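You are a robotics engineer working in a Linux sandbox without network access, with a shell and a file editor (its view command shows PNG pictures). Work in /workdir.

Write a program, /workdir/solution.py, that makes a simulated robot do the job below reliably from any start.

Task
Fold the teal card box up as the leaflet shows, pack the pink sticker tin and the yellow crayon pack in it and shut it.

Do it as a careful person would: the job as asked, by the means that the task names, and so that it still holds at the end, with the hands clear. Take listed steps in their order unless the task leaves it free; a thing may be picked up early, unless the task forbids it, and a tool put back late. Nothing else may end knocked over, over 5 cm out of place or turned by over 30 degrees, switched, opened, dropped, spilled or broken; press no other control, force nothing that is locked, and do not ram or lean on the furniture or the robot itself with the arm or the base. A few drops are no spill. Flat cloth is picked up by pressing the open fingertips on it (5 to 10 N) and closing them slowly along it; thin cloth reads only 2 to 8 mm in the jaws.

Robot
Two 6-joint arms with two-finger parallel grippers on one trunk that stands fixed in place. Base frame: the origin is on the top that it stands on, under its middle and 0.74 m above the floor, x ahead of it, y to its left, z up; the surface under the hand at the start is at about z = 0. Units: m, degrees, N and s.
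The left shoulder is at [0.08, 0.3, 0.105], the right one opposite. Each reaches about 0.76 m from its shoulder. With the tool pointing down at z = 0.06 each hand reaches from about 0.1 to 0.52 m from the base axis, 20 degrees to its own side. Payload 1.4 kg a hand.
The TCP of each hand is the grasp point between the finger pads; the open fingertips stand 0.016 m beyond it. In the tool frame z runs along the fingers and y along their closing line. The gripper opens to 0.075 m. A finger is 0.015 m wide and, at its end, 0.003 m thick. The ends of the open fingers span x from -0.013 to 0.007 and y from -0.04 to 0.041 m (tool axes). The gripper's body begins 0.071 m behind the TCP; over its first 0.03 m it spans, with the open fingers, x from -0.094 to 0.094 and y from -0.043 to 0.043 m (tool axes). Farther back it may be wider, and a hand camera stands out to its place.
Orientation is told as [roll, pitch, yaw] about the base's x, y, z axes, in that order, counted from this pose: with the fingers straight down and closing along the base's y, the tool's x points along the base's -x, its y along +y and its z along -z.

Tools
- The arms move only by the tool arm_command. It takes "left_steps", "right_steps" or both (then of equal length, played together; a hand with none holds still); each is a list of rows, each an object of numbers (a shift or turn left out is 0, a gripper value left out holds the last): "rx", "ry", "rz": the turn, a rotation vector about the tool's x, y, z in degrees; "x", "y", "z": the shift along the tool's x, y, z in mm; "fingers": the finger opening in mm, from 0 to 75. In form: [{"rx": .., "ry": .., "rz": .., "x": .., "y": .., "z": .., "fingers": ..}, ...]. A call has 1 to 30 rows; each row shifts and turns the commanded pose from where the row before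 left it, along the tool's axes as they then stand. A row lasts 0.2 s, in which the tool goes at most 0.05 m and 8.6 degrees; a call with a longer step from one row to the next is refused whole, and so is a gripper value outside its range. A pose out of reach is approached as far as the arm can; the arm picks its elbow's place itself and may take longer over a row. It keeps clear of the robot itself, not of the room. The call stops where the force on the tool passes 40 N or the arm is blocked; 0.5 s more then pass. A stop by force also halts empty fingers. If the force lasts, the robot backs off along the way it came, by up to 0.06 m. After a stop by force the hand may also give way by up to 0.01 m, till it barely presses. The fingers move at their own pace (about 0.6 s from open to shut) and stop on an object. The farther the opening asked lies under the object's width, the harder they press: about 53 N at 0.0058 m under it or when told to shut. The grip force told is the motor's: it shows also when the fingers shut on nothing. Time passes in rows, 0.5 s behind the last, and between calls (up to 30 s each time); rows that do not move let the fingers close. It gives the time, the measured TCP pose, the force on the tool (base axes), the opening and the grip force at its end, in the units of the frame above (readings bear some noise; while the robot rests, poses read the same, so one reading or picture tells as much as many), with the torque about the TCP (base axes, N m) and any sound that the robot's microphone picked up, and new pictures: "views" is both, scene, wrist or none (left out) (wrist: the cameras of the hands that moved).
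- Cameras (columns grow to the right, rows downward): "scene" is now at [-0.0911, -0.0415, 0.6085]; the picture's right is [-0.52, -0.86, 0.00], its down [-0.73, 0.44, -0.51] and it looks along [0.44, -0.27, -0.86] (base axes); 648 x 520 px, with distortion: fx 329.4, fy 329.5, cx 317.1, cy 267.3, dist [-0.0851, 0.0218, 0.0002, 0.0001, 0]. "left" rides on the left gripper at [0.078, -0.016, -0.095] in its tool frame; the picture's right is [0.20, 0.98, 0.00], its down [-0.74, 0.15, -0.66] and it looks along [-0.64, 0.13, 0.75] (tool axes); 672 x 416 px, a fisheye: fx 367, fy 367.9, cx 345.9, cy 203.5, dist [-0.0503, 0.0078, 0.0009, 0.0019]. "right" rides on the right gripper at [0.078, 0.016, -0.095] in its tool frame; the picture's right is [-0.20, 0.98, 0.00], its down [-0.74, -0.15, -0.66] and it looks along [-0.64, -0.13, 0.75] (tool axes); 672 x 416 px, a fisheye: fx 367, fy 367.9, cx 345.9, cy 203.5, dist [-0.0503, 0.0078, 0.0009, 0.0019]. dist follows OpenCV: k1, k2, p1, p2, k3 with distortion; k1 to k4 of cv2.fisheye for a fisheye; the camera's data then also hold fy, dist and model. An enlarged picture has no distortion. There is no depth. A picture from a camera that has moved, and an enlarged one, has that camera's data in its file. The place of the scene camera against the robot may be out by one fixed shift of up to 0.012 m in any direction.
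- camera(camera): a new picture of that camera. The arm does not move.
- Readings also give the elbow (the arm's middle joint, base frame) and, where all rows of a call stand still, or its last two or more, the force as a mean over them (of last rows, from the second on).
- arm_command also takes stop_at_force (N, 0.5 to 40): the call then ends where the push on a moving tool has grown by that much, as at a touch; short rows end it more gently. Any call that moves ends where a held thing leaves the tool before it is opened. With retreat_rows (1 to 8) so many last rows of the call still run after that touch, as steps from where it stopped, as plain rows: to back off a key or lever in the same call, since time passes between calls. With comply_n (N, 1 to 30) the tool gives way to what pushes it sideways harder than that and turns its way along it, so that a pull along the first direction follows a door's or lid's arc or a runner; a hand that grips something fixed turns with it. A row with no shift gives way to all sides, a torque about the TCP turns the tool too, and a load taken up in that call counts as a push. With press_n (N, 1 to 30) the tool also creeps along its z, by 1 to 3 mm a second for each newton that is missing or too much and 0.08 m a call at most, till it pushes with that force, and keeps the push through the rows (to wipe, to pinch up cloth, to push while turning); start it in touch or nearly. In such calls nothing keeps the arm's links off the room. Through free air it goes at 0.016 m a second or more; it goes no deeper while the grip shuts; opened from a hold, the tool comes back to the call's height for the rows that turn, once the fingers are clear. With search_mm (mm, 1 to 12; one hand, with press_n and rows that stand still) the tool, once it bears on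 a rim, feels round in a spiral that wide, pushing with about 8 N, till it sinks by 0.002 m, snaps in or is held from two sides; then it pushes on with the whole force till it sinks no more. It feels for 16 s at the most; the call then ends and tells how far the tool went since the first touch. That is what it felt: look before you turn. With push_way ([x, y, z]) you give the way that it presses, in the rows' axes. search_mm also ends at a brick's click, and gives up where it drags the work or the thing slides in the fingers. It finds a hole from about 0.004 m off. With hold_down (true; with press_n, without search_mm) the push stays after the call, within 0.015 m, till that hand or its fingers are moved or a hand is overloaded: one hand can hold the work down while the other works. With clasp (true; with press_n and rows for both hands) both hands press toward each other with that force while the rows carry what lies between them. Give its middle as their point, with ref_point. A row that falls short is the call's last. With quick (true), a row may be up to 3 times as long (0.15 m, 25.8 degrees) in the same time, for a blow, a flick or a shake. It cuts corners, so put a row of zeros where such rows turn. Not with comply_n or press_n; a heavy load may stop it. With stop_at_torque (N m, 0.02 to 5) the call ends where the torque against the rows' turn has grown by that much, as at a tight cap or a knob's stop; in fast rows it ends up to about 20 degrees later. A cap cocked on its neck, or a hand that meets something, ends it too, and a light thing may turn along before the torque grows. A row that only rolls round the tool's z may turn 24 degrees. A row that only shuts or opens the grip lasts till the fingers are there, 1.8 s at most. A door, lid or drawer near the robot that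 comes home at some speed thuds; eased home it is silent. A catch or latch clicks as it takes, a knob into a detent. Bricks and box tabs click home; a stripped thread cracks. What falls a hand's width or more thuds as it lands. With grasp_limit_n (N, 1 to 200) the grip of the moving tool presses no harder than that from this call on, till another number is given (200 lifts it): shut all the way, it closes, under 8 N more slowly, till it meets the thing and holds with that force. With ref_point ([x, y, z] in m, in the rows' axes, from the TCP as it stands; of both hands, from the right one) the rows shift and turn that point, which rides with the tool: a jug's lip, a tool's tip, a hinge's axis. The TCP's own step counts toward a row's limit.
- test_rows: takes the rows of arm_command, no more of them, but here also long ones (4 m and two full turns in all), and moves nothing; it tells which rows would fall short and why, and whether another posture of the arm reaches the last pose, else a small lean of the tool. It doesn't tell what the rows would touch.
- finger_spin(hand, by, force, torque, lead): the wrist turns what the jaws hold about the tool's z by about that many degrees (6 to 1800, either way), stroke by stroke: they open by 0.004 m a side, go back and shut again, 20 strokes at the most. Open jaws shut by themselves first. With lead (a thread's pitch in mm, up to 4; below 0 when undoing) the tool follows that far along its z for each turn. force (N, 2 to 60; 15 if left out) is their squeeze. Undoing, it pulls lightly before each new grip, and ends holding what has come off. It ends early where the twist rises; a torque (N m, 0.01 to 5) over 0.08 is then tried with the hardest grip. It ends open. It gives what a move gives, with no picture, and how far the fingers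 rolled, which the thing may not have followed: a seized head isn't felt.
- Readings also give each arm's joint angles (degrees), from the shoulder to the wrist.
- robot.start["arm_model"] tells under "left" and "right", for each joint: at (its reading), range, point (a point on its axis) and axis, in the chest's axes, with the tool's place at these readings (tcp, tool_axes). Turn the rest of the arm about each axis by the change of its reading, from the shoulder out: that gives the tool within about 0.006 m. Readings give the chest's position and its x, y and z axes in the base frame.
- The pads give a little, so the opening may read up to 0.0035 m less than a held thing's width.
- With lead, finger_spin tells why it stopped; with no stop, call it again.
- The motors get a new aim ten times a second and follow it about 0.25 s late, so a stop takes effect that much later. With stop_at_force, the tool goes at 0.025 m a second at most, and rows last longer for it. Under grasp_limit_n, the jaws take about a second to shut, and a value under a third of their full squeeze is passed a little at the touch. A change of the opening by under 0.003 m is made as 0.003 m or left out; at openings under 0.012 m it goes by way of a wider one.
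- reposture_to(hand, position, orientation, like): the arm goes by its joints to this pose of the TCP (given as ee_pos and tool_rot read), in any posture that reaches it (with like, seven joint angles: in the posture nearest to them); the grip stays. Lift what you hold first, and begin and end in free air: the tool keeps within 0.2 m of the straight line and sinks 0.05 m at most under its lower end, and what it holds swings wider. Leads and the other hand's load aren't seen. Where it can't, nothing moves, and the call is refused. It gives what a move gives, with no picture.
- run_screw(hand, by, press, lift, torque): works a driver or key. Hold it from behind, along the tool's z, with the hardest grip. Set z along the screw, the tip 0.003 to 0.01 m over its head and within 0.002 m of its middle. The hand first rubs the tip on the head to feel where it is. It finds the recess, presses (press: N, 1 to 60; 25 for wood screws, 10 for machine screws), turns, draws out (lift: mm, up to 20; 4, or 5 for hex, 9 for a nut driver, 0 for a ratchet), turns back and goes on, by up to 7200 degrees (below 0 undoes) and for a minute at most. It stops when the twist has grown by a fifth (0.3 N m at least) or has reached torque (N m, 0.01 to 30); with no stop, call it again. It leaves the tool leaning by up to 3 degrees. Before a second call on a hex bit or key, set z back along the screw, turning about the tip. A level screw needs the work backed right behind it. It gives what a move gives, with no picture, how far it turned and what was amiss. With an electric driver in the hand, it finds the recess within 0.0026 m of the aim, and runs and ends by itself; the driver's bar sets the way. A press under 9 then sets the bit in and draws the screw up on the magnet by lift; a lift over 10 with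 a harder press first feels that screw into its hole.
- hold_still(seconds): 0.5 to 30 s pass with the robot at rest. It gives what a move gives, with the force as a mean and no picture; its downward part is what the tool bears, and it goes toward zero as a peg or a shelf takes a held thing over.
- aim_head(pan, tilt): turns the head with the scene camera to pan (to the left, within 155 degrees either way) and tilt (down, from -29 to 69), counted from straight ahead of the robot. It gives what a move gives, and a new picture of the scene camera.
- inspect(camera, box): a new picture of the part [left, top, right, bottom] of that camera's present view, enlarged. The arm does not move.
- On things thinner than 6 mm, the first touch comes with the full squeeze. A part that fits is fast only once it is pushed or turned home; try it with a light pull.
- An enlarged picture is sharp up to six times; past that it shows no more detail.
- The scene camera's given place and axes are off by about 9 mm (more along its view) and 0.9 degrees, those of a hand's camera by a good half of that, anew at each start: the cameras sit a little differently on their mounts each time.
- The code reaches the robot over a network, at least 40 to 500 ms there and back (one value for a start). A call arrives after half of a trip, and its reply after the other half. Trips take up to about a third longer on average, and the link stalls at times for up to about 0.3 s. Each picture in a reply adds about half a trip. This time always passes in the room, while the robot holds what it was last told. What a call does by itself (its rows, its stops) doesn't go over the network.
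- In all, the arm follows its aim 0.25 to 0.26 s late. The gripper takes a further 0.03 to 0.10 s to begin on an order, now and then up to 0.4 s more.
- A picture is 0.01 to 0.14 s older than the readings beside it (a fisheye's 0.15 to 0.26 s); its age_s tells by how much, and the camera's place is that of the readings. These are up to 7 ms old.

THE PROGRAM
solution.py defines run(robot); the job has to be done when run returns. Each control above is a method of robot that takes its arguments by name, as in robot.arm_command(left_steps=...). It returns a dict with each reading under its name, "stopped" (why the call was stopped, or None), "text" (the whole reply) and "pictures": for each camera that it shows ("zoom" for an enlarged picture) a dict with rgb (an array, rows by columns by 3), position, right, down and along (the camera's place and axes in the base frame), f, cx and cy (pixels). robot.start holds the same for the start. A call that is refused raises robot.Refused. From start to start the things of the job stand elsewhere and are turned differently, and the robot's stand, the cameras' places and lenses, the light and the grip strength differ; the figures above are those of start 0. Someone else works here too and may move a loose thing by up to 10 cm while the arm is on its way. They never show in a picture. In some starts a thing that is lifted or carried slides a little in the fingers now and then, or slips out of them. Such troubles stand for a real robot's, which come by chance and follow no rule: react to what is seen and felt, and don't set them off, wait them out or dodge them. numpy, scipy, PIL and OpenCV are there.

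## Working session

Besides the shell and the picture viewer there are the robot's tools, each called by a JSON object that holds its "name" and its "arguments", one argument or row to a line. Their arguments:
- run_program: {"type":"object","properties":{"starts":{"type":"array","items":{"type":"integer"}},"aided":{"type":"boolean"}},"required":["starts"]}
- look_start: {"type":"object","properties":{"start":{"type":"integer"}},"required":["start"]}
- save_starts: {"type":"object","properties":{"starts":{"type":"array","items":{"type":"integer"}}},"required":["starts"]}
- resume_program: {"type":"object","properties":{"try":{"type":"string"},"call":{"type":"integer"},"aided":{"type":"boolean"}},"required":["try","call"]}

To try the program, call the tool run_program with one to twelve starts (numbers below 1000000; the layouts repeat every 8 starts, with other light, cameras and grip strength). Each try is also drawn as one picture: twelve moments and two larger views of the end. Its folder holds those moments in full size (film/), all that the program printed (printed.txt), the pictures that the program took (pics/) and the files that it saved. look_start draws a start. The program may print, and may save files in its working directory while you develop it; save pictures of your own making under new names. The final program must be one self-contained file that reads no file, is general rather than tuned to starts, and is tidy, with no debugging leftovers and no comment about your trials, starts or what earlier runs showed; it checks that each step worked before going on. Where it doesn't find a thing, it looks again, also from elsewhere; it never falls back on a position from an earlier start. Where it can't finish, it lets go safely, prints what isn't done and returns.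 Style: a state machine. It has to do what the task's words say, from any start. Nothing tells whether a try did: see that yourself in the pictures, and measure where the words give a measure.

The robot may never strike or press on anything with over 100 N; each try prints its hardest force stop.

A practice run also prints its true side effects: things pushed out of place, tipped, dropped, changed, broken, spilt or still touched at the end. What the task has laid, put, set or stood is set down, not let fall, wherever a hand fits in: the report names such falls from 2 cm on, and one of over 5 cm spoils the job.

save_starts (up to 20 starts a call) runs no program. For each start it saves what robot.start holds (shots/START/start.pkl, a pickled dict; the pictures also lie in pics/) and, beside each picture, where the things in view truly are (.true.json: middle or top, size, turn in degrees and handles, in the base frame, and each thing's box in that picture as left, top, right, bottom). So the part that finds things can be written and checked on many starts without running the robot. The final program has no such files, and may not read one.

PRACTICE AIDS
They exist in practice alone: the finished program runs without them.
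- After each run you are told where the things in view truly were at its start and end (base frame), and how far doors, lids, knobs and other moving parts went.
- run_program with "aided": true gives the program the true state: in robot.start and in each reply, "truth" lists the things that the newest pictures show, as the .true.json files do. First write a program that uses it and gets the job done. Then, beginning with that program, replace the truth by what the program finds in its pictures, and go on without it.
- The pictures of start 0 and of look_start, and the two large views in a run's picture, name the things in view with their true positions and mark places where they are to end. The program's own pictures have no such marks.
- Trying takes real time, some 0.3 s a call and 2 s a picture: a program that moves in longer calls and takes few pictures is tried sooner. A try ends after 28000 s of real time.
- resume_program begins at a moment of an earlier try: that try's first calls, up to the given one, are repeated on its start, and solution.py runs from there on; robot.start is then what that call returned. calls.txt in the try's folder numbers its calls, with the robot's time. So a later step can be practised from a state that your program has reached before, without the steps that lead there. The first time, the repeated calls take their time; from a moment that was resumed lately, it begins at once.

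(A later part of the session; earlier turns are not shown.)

View /tmp/end0.png

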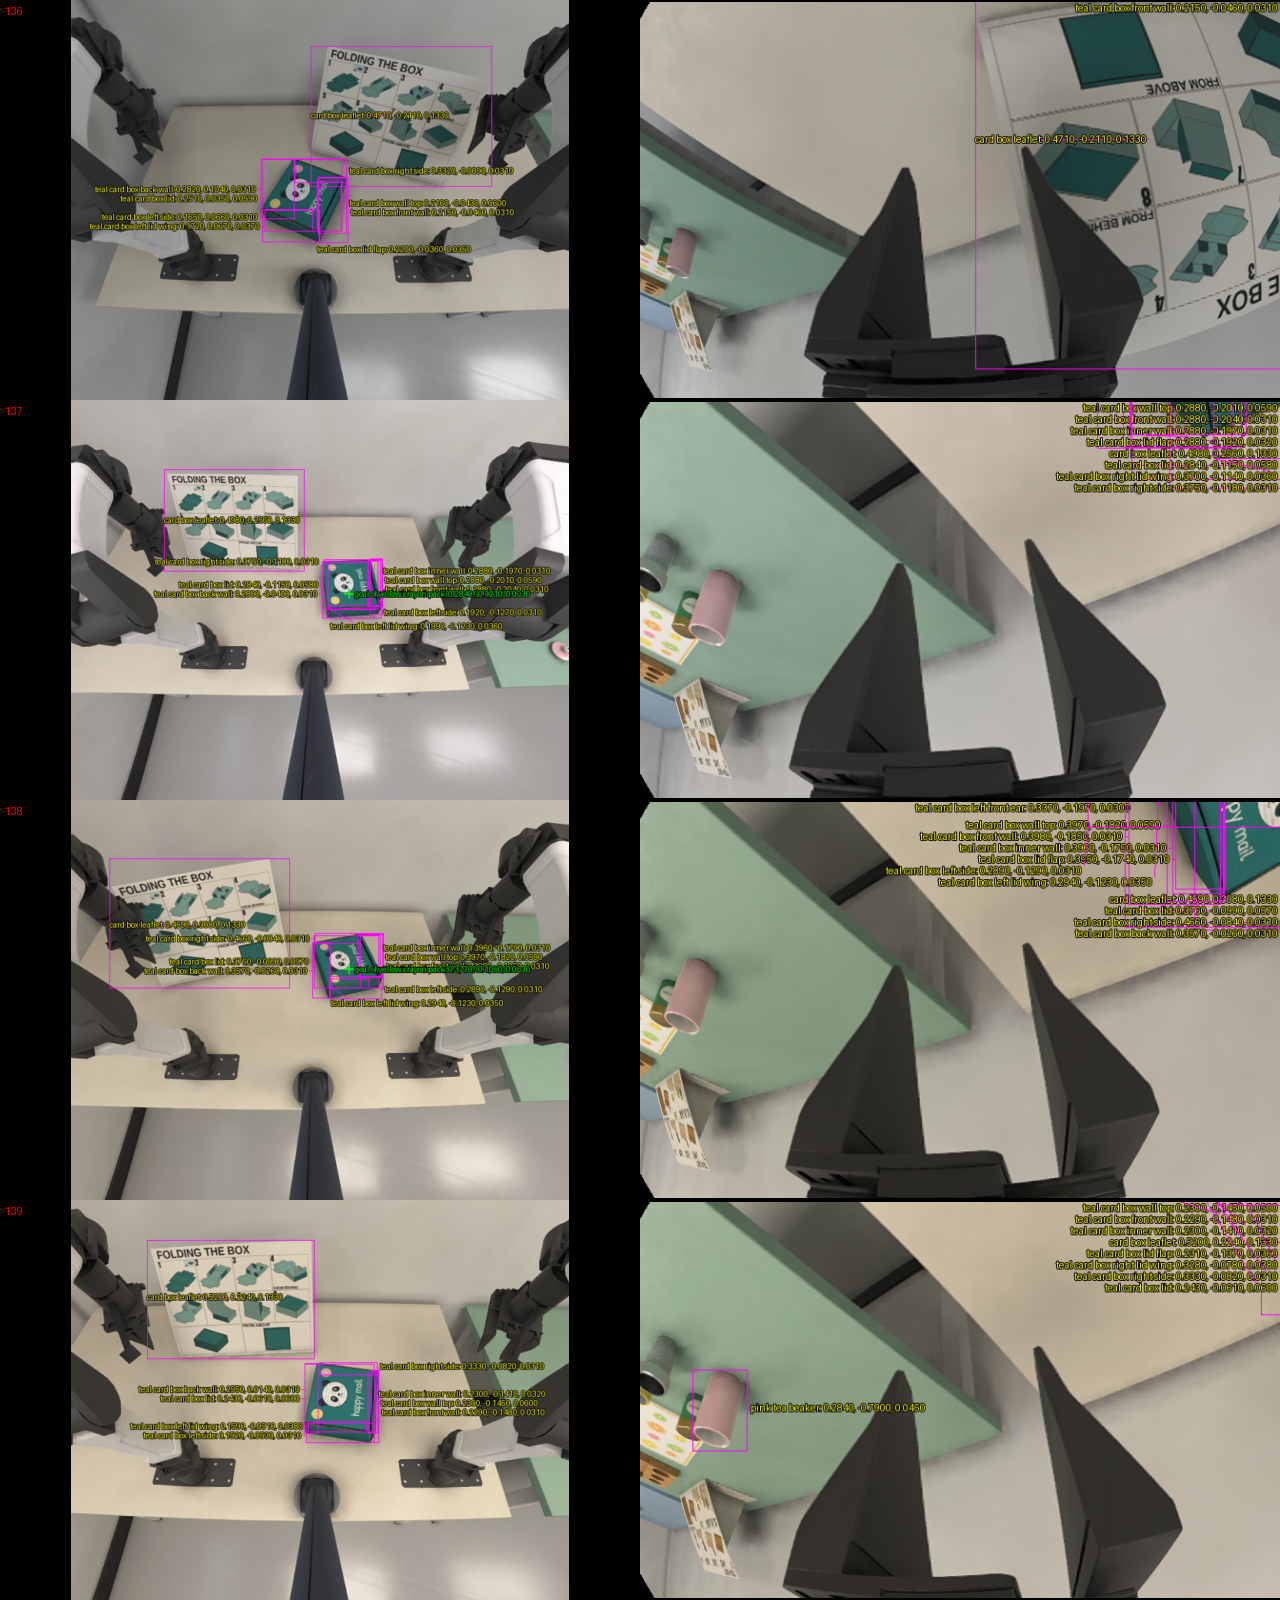

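View /tmp/end1.png

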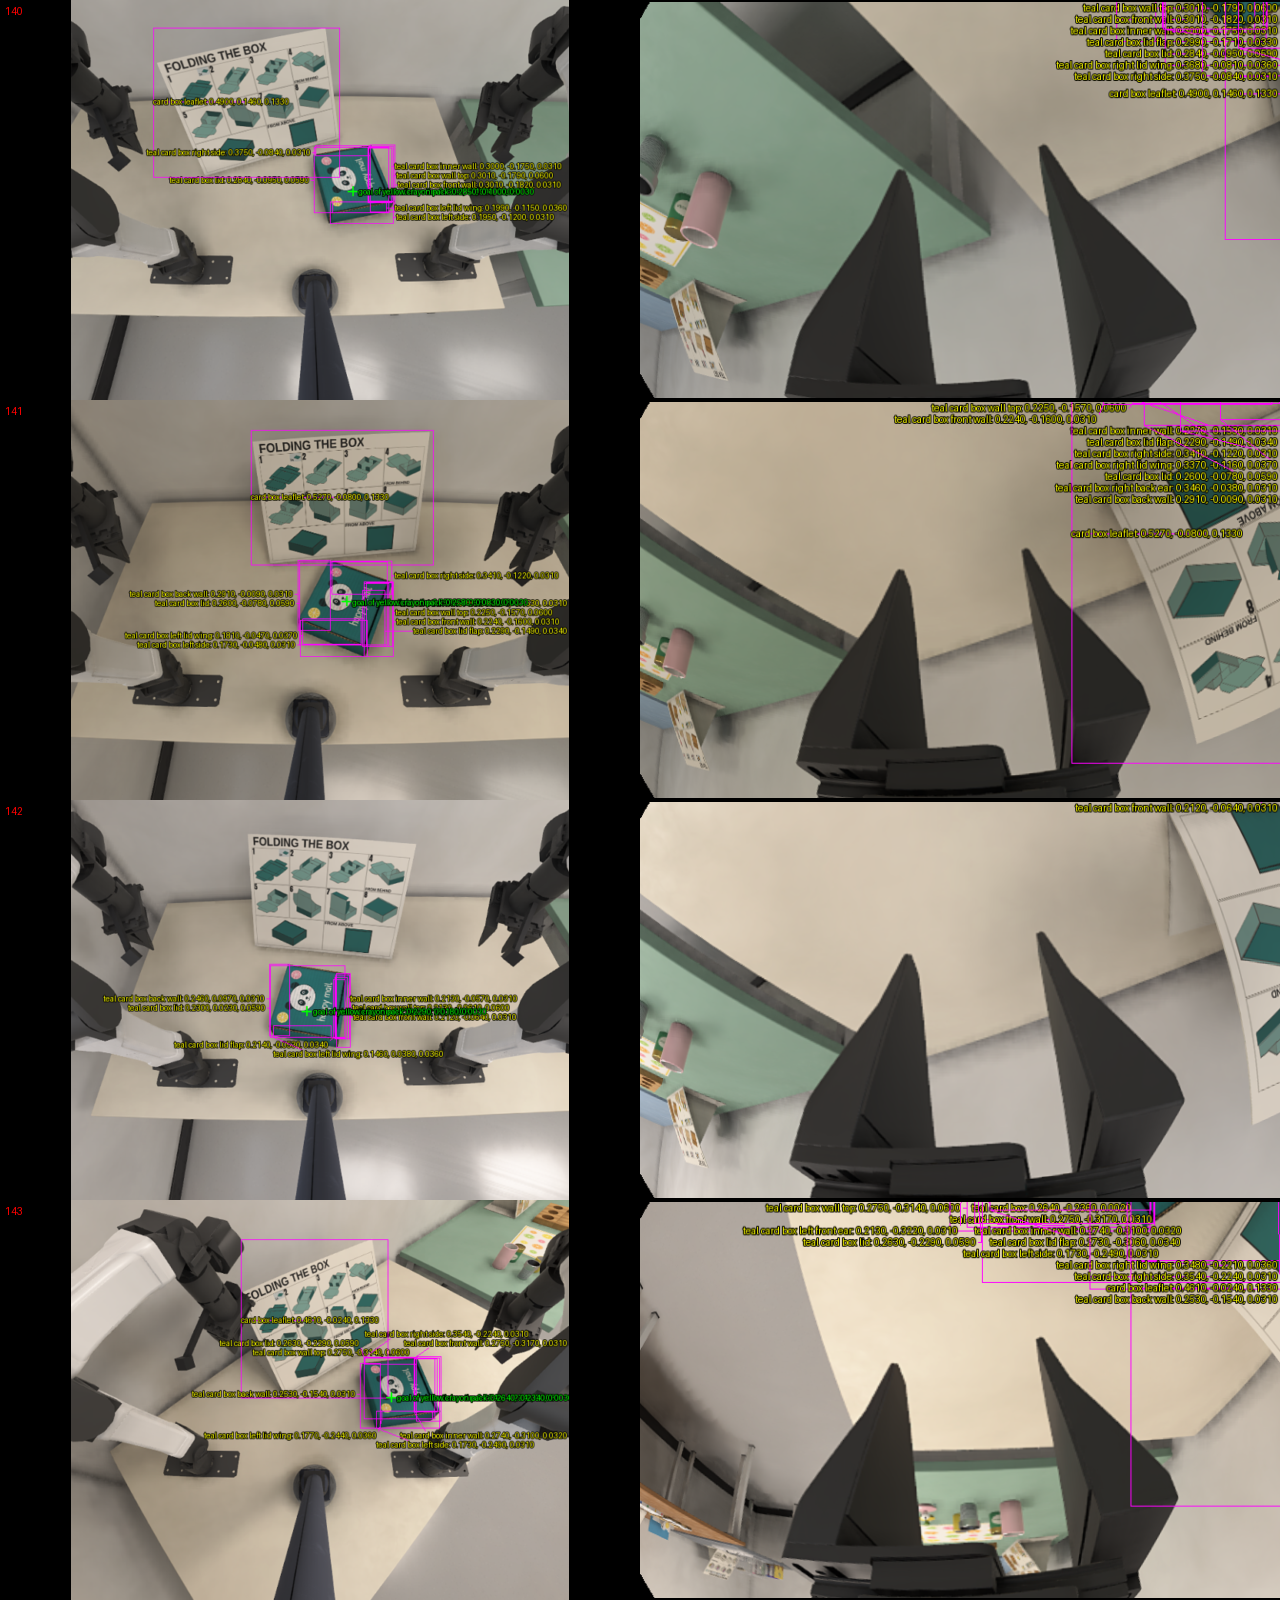

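View /tmp/end2.png

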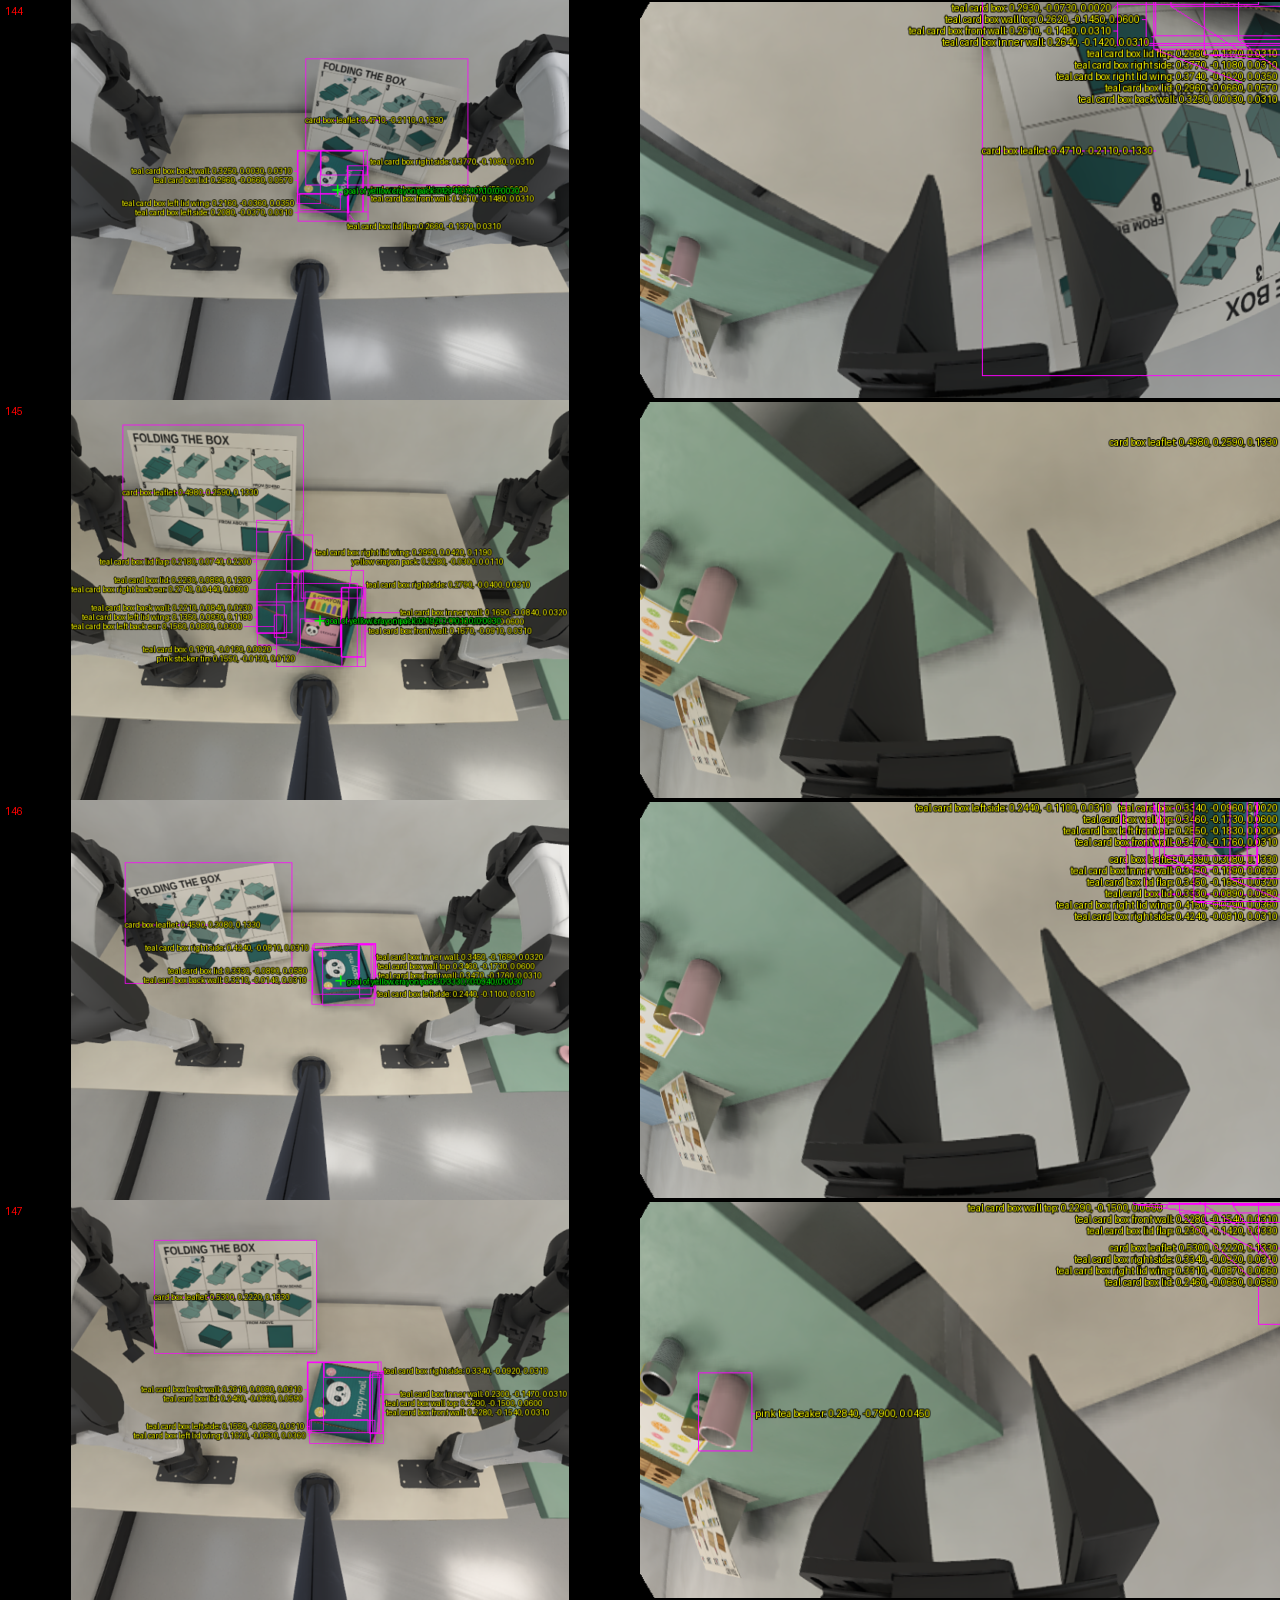

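```bash
cd /workdir && sed -n 1168,1275p solution.py && sed -n 2351,2523p solution.py
```

```text
class Hold:
    """A way for the second hand to help. gap: its opening; touched: panels it may meet; span: which of the
    working hand's key poses it is there for; moves: shifts of its pose that it goes through."""
    gap, touched, span, moves = 0.0, (), slice(None), np.array([HOME])

    def __init__(self, options):
        self.costs, self.poses = map(np.array, zip(*options))

    def weed(self, blocks, working):
        """Drop the options that are in the way of the box, and put those first that leave the working hand room."""
        holding = hand_balls(self.poses, self.gap, 0)
        clear = (Room(blocks, None).distance(holding) - BALL_RADII[:HAND_COUNT]).min(1)
        apart = np.linalg.norm(holding[:, FINGER_COUNT:, None] - working, axis=-1).min((1, 2))
        order = np.argsort(self.costs - worth(clear) - 0.1 * np.minimum(apart, 130))
        kept = order[clear[order] > min(0, clear.max() - 3)]
        self.costs, self.poses = self.costs[kept], self.poses[kept]


class Press(Hold):
    """Hold the box with shut fingertips pressed on its flat parts."""
    lift = 25

    def __init__(self, spots, force=18):
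        super().__init__(holds_at(spots))
        self.force = force

    def take(self, job, arm, pose):
        arm.travel(shift(z=30) @ pose, job.room(), 0)
        job.register(arm, needed=False)
        self.height = pose[2, 3]
        arm.move([shift(z=25) @ pose, shift(z=5) @ pose])
        arm.stay(7, press_n=self.force, hold_down=True)
        if arm.force()[2] < 0.72 * self.force:
            arm.stay(6, press_n=self.force, hold_down=True)
        if (arm.pose() - pose)[2, 3] < -11:
            raise Hitch("the holding hand has missed the box")

    def leave(self, arm):
        arm.rise(self.lift + max(self.height - arm.pose()[2, 3], 0), step=8)


class Clamp(Hold):
    """Hold the box by a side wall, best by one that leans, upright, so that the front wall comes to a stop against it."""
    gap, touched = 30.0, SIDES

    def __init__(self, box):
        super().__init__([(cost + 2 * np.clip(min(box.folds[side], 86) - box.folds[other], 0, 5), pose) for side, other in (SIDES, SIDES[::-1])
                          for cost, pose in grips_on(box.changed(folds={side: 92}), [side], (-45, -20, 0, 20, 45))])

    def take(self, job, arm, pose):
        arm.travel(pose @ shift(z=-45), job.room(), 40)
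        job.register(arm)
        arm.move([pose @ shift(z=-40), shift(z=2) @ pose])
        arm.stay(3, 0, grasp_limit_n=200)
        if arm.gap() > 8:
            raise Hitch("the side is not between the pads")
        arm.stay(5, press_n=12, hold_down=True)

    def leave(self, arm):
        arm.stay(2, self.gap)
        arm.back_off(50)


class Seat(Hold):
    """Press on the top of the double front wall, which drives its tabs into their slots."""
    touched, span = ("front wall", "wall top", "inner wall"), slice(-2, None)

    def __init__(self):
        super().__init__(holds_at([(x, -76, abs(x) * 0.01) for x in (-75, -50, 50, 75)], 83, (60, 90, 120, 240, 270, 300)))

    def take(self, job, arm, pose):
        arm.travel(pose, job.around.including(job.hoped.blocks()), 0)
        arm.move([shift(z=-15) @ pose])

    @staticmethod
    def push(arm, force):
        arm.stay(11, press_n=force, hold_down=True)

    def leave(self, arm):
        arm.rise(30, step=8)


class Brace(Press):
    """Hold the box by pressing on the top of its front wall, leaning out of the lid's way."""
    touched, span, force, lift = Seat.touched, slice(5), 12, 30

    def __init__(self):
        Hold.__init__(self, [(abs(x) * 0.04 + abs(tilt) * 0.1 + lean * 0.1 + abs(turn) * 0.05,
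                              fingertip(shift(x, -77, 62) @ spin("x", lean) @ spin("y", tilt) @ spin("z", turn), flip))
                             for x in (-40, 0, 40) for lean in (10, 16, 22) for tilt in (-14, 0, 14) for turn in (-45, -22, 0, 22, 45)
                             for flip in FLIPS])


class Poke(Hold):
    """Reach for the box's front with one finger over the other; the lower one goes through these points."""
    gap, touched, span = 50.0, tuple(PANELS), slice(5, None)

    def __init__(self, points):
        super().__init__([(abs(lean - 50) * 0.1 + abs(aside) * 0.08 + abs(roll) * 0.08,
                           fingertip(shift(*points[0]) @ spin("z", aside) @ spin("x", lean) @ spin("z", roll), flip, self.gap / 2))
                          for lean in (36, 47, 58, 69) for aside in (-36, -18, 0, 18, 36) for roll in (-30, 0, 30) for flip in FLIPS
                          if aside * roll <= 0])
        self.moves = np.array([shift(*point - points[0]) for point in points])

    def leave(self, arm):
        arm.back_off(30)


def effort(dx, dy, turn):
    return math.hypot(dx, dy) * 0.02 + abs(turn) * 0.04


class Job(Bench):
    """The state machine: each state does one stroke, looks at the result, and names the next state."""

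    def __init__(self, rig):
        super().__init__(rig)
        self.steps = [self.get_ready, self.make_room, self.fold_sides, self.turn_ears, self.raise_front_wall, self.roll_inner_wall,
                      self.crease_lid_parts, self.raise_back_wall, self.pack, self.shut]

    def run(self, state):
        step, hitches, lost = state, 0, 0
        while state:
            step = state if state in self.steps else step
            try:
                if self.rig.reply["time_s"] > MOST_SECONDS:
                    raise Stuck("it is taking too long")
                state = state(step) if state == self.recover else state()
            except Exception as trouble:
                print(f"{state.__name__}: {trouble}")
                state, hitches, lost = self.recover, hitches + 1, lost + 1 if state in (self.recover, self.get_ready) else 0
                if isinstance(trouble, Stuck) or hitches > MOST_HITCHES or lost > MOST_SEARCHES:
                    return self.give_up(step)
        print("The box is folded, packed and shut.")

    def recover(self, step):
        self.let_go()
        if step != self.get_ready:
            self.look()
        return step

    def give_up(self, step):
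        self.let_go()
        print("Not done:", ", ".join(state.__name__.replace("_", " ") for state in self.steps[self.steps.index(step):]))

    def get_ready(self):
        self.survey()
        self.calibrate()
        return self.make_room

    def make_room(self):
        self.locate_items()
        return self.make_room if any(self.rearrange(name, 360) for name in reversed(ITEMS)) else self.fold_sides

    def first_short(self, names, angle, stroke, slack):
        """The first of these creases that is short of the angle; one that the stroke has worked twice has some slack."""
        return next((name for name in names if self.box.folds[name] < angle - slack * (self.tries[stroke, name] > 1)), None)

    def leaning(self, names, angle, stroke):
        """The first of these walls that leans too far out for the stroke; it is stood up about once for each try of that."""
        return next((name for name in names if self.box.folds[name] < angle and self.tries[Straighten, name] < 2 + self.tries[stroke]), None)

    def edge_is_up(self, name):
        """Whether a pad can hook under the panel's edge; a low edge will do when lifting it again has not helped."""
        return self.box.edge_height(name) > (8 if self.tries[LiftEdge, name] > 2 + self.tries[FoldOver, name] else 12.5)

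    def lay_over(self, name, places, shape, force, spots, folds, touched=()):
        """Lift a flat panel's edge, or fold over a panel whose edge is up."""
        if self.edge_is_up(name):
            self.work(FoldOver(self.box, name, places, shape, force, spots, touched), folds)
        else:
            lifted = {name: max(self.box.folds[name] + 5, 15)}
            self.work(LiftEdge(self.box, name, places), lifted,
                      [FoldOver(self.box.changed(folds=lifted), name, places, shape, force, spots, touched)])

    def fold_sides(self):
        name = self.first_short(SIDES, 81, FoldOver, 3)
        if name is None:
            return self.turn_ears
        way = 1 if name == SIDES[0] else -1
        spots = [(-way * u, v, cost) for u in (0, 50) for v, cost in ((-170, 10), (-110, 6), (-60, 0), (60, 0), (110, 6), (170, 10))]
        ears = family(name)[1:]
        self.lay_over(name, (-30, -15, 0, 15, 30), {name: [156]}, 28, spots, {name: 86} | dict.fromkeys(ears, -35), ears)
        return self.fold_sides

    def turn_ears(self):
        name = self.first_short(EARS[:2], 83, TurnEar, 8) or self.first_short(EARS[2:], 76, TurnEar, 4)
        if name is None:
            return self.raise_front_wall
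        lifted = self.edge_is_up("inner wall")
        if name in EARS[2:] and not lifted:
            self.work(LiftEdge(self.box, "inner wall", (-40, -20, 0, 20, 40)), {"inner wall": 15})
            return self.turn_ears
        spots = [(u, v, cost) for u in (-50, 0, 50)
                 for v, cost in ((-170, 3), (-110, 1), (-40, 0), (40, 0), (110, 1), (170, 3), (240, 4))[int(lifted):]]
        pinch, rest = (20, 84) if name in EARS[2:] else (4, 89)
        self.work(TurnEar(self.box, name, pinch, spots), {name: rest})
        return self.turn_ears

    def raise_front_wall(self):
        if self.box.folds["front wall"] > 30:
            return self.roll_inner_wall
        spots = [(u, v, cost) for u in (-45, -20, 0, 20, 45) for v, cost in ((20, 0), (40, 0), (55, 1))]
        self.lay_over("inner wall", (-20, 0, 20), dict(zip(FRONT, ([35, 88], [10, 9], [22, 21]))), 0, spots, dict(zip(FRONT, (43, 1, 12))))
        return self.raise_front_wall

    def roll_inner_wall(self):
        wall, total = self.box.folds["front wall"], sum(self.box.folds[name] for name in FRONT)
        heard = self.rig.clicks >= (2 if self.tries[RollInnerWall, "inner wall"] < 3 else 1)
        if wall > 75 and heard or wall > 84 and total > 255:
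            locked = FRONT + SIDES + EARS[2:]
            self.box, self.loose = self.box.changed(folds=dict.fromkeys(locked, 90)), [name for name in CREASES if name not in locked]
            return self.crease_lid_parts
        if name := self.leaning(SIDES, 86, (RollInnerWall, "inner wall")):
            self.work(Straighten(self.box, name, (-30, 0, 30), 94), {name: 89})
        else:
            self.work(RollInnerWall(self.box), dict.fromkeys(FRONT + SIDES + EARS[2:], 90))
        return self.roll_inner_wall

    def crease_lid_parts(self):
        name = self.first_short(LID_PARTS[:2], 84, FoldOver, 3) or self.first_short(LID_PARTS[2:], 45, FoldOver, 5)
        if name is None:
            return self.raise_back_wall
        way = {"right lid wing": 1, "left lid wing": -1, "lid flap": 0}[name]
        if way:
            spots = [(-way * u, v, cost) for u in (0, 35, 60) for v, cost in ((180, 1), (220, 0), (260, 0))]
        else:
            spots = [(u, v, abs(u) * 0.02 + cost) for u in (-45, 0, 45) for v, cost in ((175, 1), (190, 0), (205, 1))]
        far, force = (168, 10) if way else (114, 0)
        self.lay_over(name, GRIP_PLACES[name], {name: [far]}, force, spots, {name: sprung(far)})
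        return self.crease_lid_parts

    def raise_back_wall(self):
        if self.box.folds["back wall"] > 30:
            return self.pack
        lifts = self.tries[LiftLid, "lid"]
        if sum(self.box.folds[name] for name in HINGES) < (22 if lifts > 2 + self.tries[PushLid, "lid"] else 30):
            self.work(LiftLid(self.box, min(1 + 0.15 * lifts, 1.3)), {"back wall": 19, "lid": 22})
        else:
            self.work(PushLid(self.box), {"back wall": 35, "lid": 19})
        return self.raise_back_wall

    def pack(self):
        name = next((name for name in ITEMS if name not in self.packed), None)
        if name is None:
            return self.shut
        inside = inverse(self.box.place) @ self.locate(name)
        corners = carry(inside, ITEMS[name] * [(u, v, 0) for u in (-0.5, 0.5) for v in (-0.5, 0.5)])
        if (np.abs(corners[:, :2]) < [92, 82]).all():
            self.packed[name] = inside
            del self.items[name]
        elif not self.rearrange(name):
            self.work(Pack(self.box, name, self.items[name], self.free_places(name)), {})
        return self.pack

    def free_places(self, name):
        """Places on the box's floor for a thing, with their costs: beside the other one, failing that on top of it."""
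        places = [(0, shift(x, 3, CARD) @ spin("z", 90)) for x in (-37, 37)] + [(3, shift(0, y, CARD)) for y in (-31, 37)]
        for other, place in self.packed.items():
            taken = Room([(place, ITEMS[other] * [0.5, 0.5, 1])], None)
            rim = (ITEMS[name] + [6, 18, 0]) * [(u, v, 0) for u in np.linspace(-0.5, 0.5, 9) for v in np.linspace(-0.5, 0.5, 5)]
            places = ([(cost, goal) for cost, goal in places if taken.distance(carry(goal, rim)).min() > 0]
                      or [(0, shift(z=CARD + ITEMS[other][2]) @ place)])
        return places

    def shut(self):
        wall, lid = (self.box.folds[name] for name in HINGES)
        if wall > 76 and wall + lid > 177:
            return None
        if wall > 76 and wall + lid > 155:
            self.work(PressLid(self.box, min(3 * self.tries[PressLid, "lid"], 9)), {"back wall": 89, "lid": 91, "lid flap": 88})
        elif name := self.leaning(LID_PARTS[:2], 84, (TuckFlap, "lid")):
            self.work(Straighten(self.box, name, GRIP_PLACES[name], 104), {name: 89})
        else:
            self.work(TuckFlap(self.box, min(3 * self.tries[TuckFlap, "lid"], 6)), {"back wall": 88, "lid": 90, "lid flap": 88})
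        return self.shut


def run(robot):
    job = Job(Rig(robot))
    job.run(job.get_ready)
```

```bash
cd /workdir && sed -n 419,563p solution.py; sed -n 745,790p runs/102_start145/calls.txt | cut -c1-220; cat runs/102_start145/printed.txt | tail -30
```

```text
class Arm:
    """One arm. Poses are true ones: the offsets found for its joints stand between them and the readings."""

    def __init__(self, rig, hand):
        self.rig, self.hand = rig, hand
        self.offsets = rig.offsets[hand]
        self.command = self.reading()
        self.command_known, self.engaged, self.loaded = False, False, False

    def other(self):
        return self.rig.arms[OTHER[self.hand]]

    def reading(self):
        reply = self.rig.reply
        pose = shift(*np.array(reply[self.hand + "_ee_pos"]) * 1000)
        pose[:3, :3] = Rotation.from_euler("xyz", reply[self.hand + "_tool_rot"], degrees=True).as_matrix() @ DOWN[:3, :3]
        return pose

    def joints(self):
        return joints_for(self.hand, self.reading()) + self.offsets

    def pose(self):
        return pose_at(self.hand, self.joints())

    def aim(self):
        return pose_at(self.hand, joints_for(self.hand, self.command) + self.offsets)

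    def gap(self):
        return self.rig.reply[self.hand + "_finger_gap"] * 1000

    def cover(self, room):
        return room.covers(self.hand, self.joints(), self.gap())[0]

    def force(self):
        return np.array(self.rig.reply[self.hand + "_ft_force"])

    def torque(self):
        return np.array(self.rig.reply[self.hand + "_ft_torque"])

    def play(self, poses, gaps=None, push=-UP, **options):
        """Go through the poses, a row for each. Card that slides out from between the fingers is no reason to stop."""
        gaps, self.engaged = [gaps] * len(poses) if np.ndim(gaps) == 0 else gaps, True
        joints = joints_for(self.hand, np.array(poses)) - self.offsets
        if joint_room(joints).min() < -25 or np.abs(np.diff([joints_for(self.hand, self.command), *joints], axis=0)).max() > 45:
            raise Hitch(f"the {self.hand} arm can't reach that far")
        ahead = list(zip(pose_at(self.hand, np.array([within_range(self.hand, row) for row in joints])), gaps))
        while ahead:
            steps, last = [], self.command
            for pose, gap in ahead:
                steps += [(step, gap) for step in between(last, pose, 48, 8.4)]
                last = pose
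            rows = [dict(zip(ROW_KEYS, map(float, untwist(inverse(start) @ step))))
                    | ({} if gap is None else {"fingers": float(np.clip(gap, 0, WIDE))})
                    for start, (step, gap) in zip([self.command] + [step for step, _ in steps], steps[:30])]
            if "press_n" in options:
                options["push_way"] = [float(v) for v in push @ self.command[:3, :3]]
            reply = self.rig.ask("arm_command", **{self.hand + "_steps": rows}, **options)
            trouble = reply["stopped"] or next((value for key, value in reply.items() if "out of reach" in key), None)
            if trouble:
                self.command, self.command_known = self.reading(), False
                slid = re.search(r"row (\d+).*left the tool", trouble)
                if not slid:
                    self.rig.barred += [(self.hand, self.joints())] * ("force" not in trouble)
                    raise Hitch(f"{self.hand} arm: {trouble}")
                ahead = steps[int(slid[1]):]
                continue
            self.command, ahead = steps[len(rows) - 1][0].copy(), steps[len(rows):]
            if "press_n" in options:
                self.command[:3, 3] += push * ((self.reading() - self.command)[:3, 3] @ push)
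                self.command_known = False
        return self.rig.reply

    def move(self, poses, gap=None, step=20.0, turn=5.0, **options):
        """Go through the poses along straight lines."""
        starts = [self.aim(), *poses]
        self.play([pose for a, b in zip(starts, poses) for pose in between(a, b, step, turn)], gap, **options)

    def stay(self, rows, gap=None, **options):
        return self.play([self.aim()] * rows, gap, **options)

    def rise(self, height, step=12.0):
        self.move([shift(z=height) @ self.aim()], step=step)

    def back_off(self, distance):
        """Draw the fingers out along themselves."""
        self.move([self.aim() @ shift(z=-distance)], step=15)

    def resync(self):
        """Pressing moves the commanded pose by an untold amount; in free air, set it anew."""
        if self.command_known:
            return
        pose = self.reading()
        turn = Rotation.from_matrix(pose[:3, :3] @ DOWN[:3, :3]).as_euler("xyz", degrees=True)
        try:
            self.rig.ask("reposture_to", hand=self.hand, position=[float(v) for v in pose[:3, 3] / 1000],
                         orientation=[float(v) for v in turn], like=self.rig.reply[self.hand + "_joint angles"])
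            self.command, self.command_known = pose, True
        except Hitch:
            self.command[2, 3] = pose[2, 3]

    def travel(self, goal, room, gap=None, wary=()):
        """Go to a pose or to joint angles by a way that is clear, if possible also of the blocks that it is wary of."""
        self.resync()
        goal = joints_for(self.hand, goal) if goal.ndim == 2 else goal
        goal = within_range(self.hand, goal - self.offsets) + self.offsets
        start = joints_for(self.hand, self.aim())
        if np.abs(goal - start).max() < 1.5 and gap is None:
            return
        cover, width = self.other().cover(room), max(self.gap(), gap or 0)
        wary = [block for block, clear in zip(wary, Room(list(wary), room.offsets).clearances(self.hand, start[None], width)[0]) if clear > 0]
        ways = (find_way(room.including(blocks, cover), self.hand, start, goal, width, want) for blocks, want in ((wary, 14), ([], 9), ([], 3)))
        if room.including([], cover).clearance(self.hand, goal[None], width)[0] < -12 or not (way := next(filter(None, ways), None)):
            if gap is not None and gap < self.gap() - 10:
                self.stay(3, gap)
                return self.travel(pose_at(self.hand, goal), room, None, wary)
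            self.rig.barred.append((self.hand, goal))
            raise NoWay(f"no clear way for the {self.hand} arm")
        self.play(pose_at(self.hand, np.vstack([joint_line(a, b, 5.0)[1:] for a, b in zip(way, way[1:])])), gap)
        self.engaged = False


class Rig:
    """The robot, its newest readings and its two arms."""

    def __init__(self, robot):
        self.robot, self.reply, self.clicks, self.barred = robot, robot.start, 0, []
        self.offsets = {hand: np.zeros(6) for hand in HANDS}
        self.arms = {hand: Arm(self, hand) for hand in HANDS}

    def ask(self, control, **arguments):
        try:
            reply = getattr(self.robot, control)(**arguments)
        except self.robot.Refused as refusal:
            raise Hitch(f"{control} refused: {refusal}") from refusal
        if "left_ee_pos" in reply:
            self.reply = reply
        self.clicks += str(reply.get("heard")).count("click")
        return reply


# ---------------------------------------------------------------- pictures

TEAL_LEVEL, BLUR, FACING = 0.15, 0.8, 9.0
CARD_COLOUR = np.array([0.49, 1.0, 0.985])

745 1719.7 s arm_command
746 1722.5 s arm_command
747 1726.9 s arm_command
748 1727.7 s arm_command
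749 1728.9 s arm_command
750 1730.1 s arm_command
751 1733.8 s arm_command
752 1734.0 s inspect
753 1737.7 s arm_command
754 1740.1 s arm_command
755 1741.1 s arm_command
756 1742.3 s arm_command
757 1744.3 s arm_command
758 1749.5 s arm_command
759 1750.8 s arm_command
760 1752.0 s arm_command
761 1753.5 s arm_command
762 1754.2 s reposture_to
763 1757.3 s arm_command
764 1758.5 s arm_command
765 1762.3 s arm_command
766 1765.2 s arm_command
767 1766.2 s arm_command
768 1767.2 s arm_command
769 1768.2 s arm_command
770 1769.2 s arm_command
771 1770.4 s arm_command
772 1771.5 s arm_command
773 1772.2 s arm_command
774 1775.9 s arm_command
775 1777.7 s arm_command
776 1779.1 s arm_command
777 1784.1 s arm_command
778 1785.2 s arm_command
779 1787.6 s arm_command
780 1794.5 s arm_command
781 1797.0 s arm_command
782 1797.1 s inspect
783 1799.4 s camera
784 1803.7 s inspect
785 1833.8 s inspect
786 1863.9 s inspect
787 1898.4 s arm_command
788 1899.4 s arm_command
789 1900.8 s arm_command
790 1904.1 s arm_command
pack: the yellow crayon pack is not in the hand
shut: no hand can reach
shut: no hand can reach
shut: no hand can reach
shut: no hand can reach
shut: left arm: stopped in row 18 (right hand): the force on the tool passed its limit at 40 N (the readings are from after the stop); the commanded pose is now the measured one
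shut: no hand can reach
shut: no hand can reach
shut: no hand can reach
shut: the lid has withstood 12 tries
Not done: shut
```

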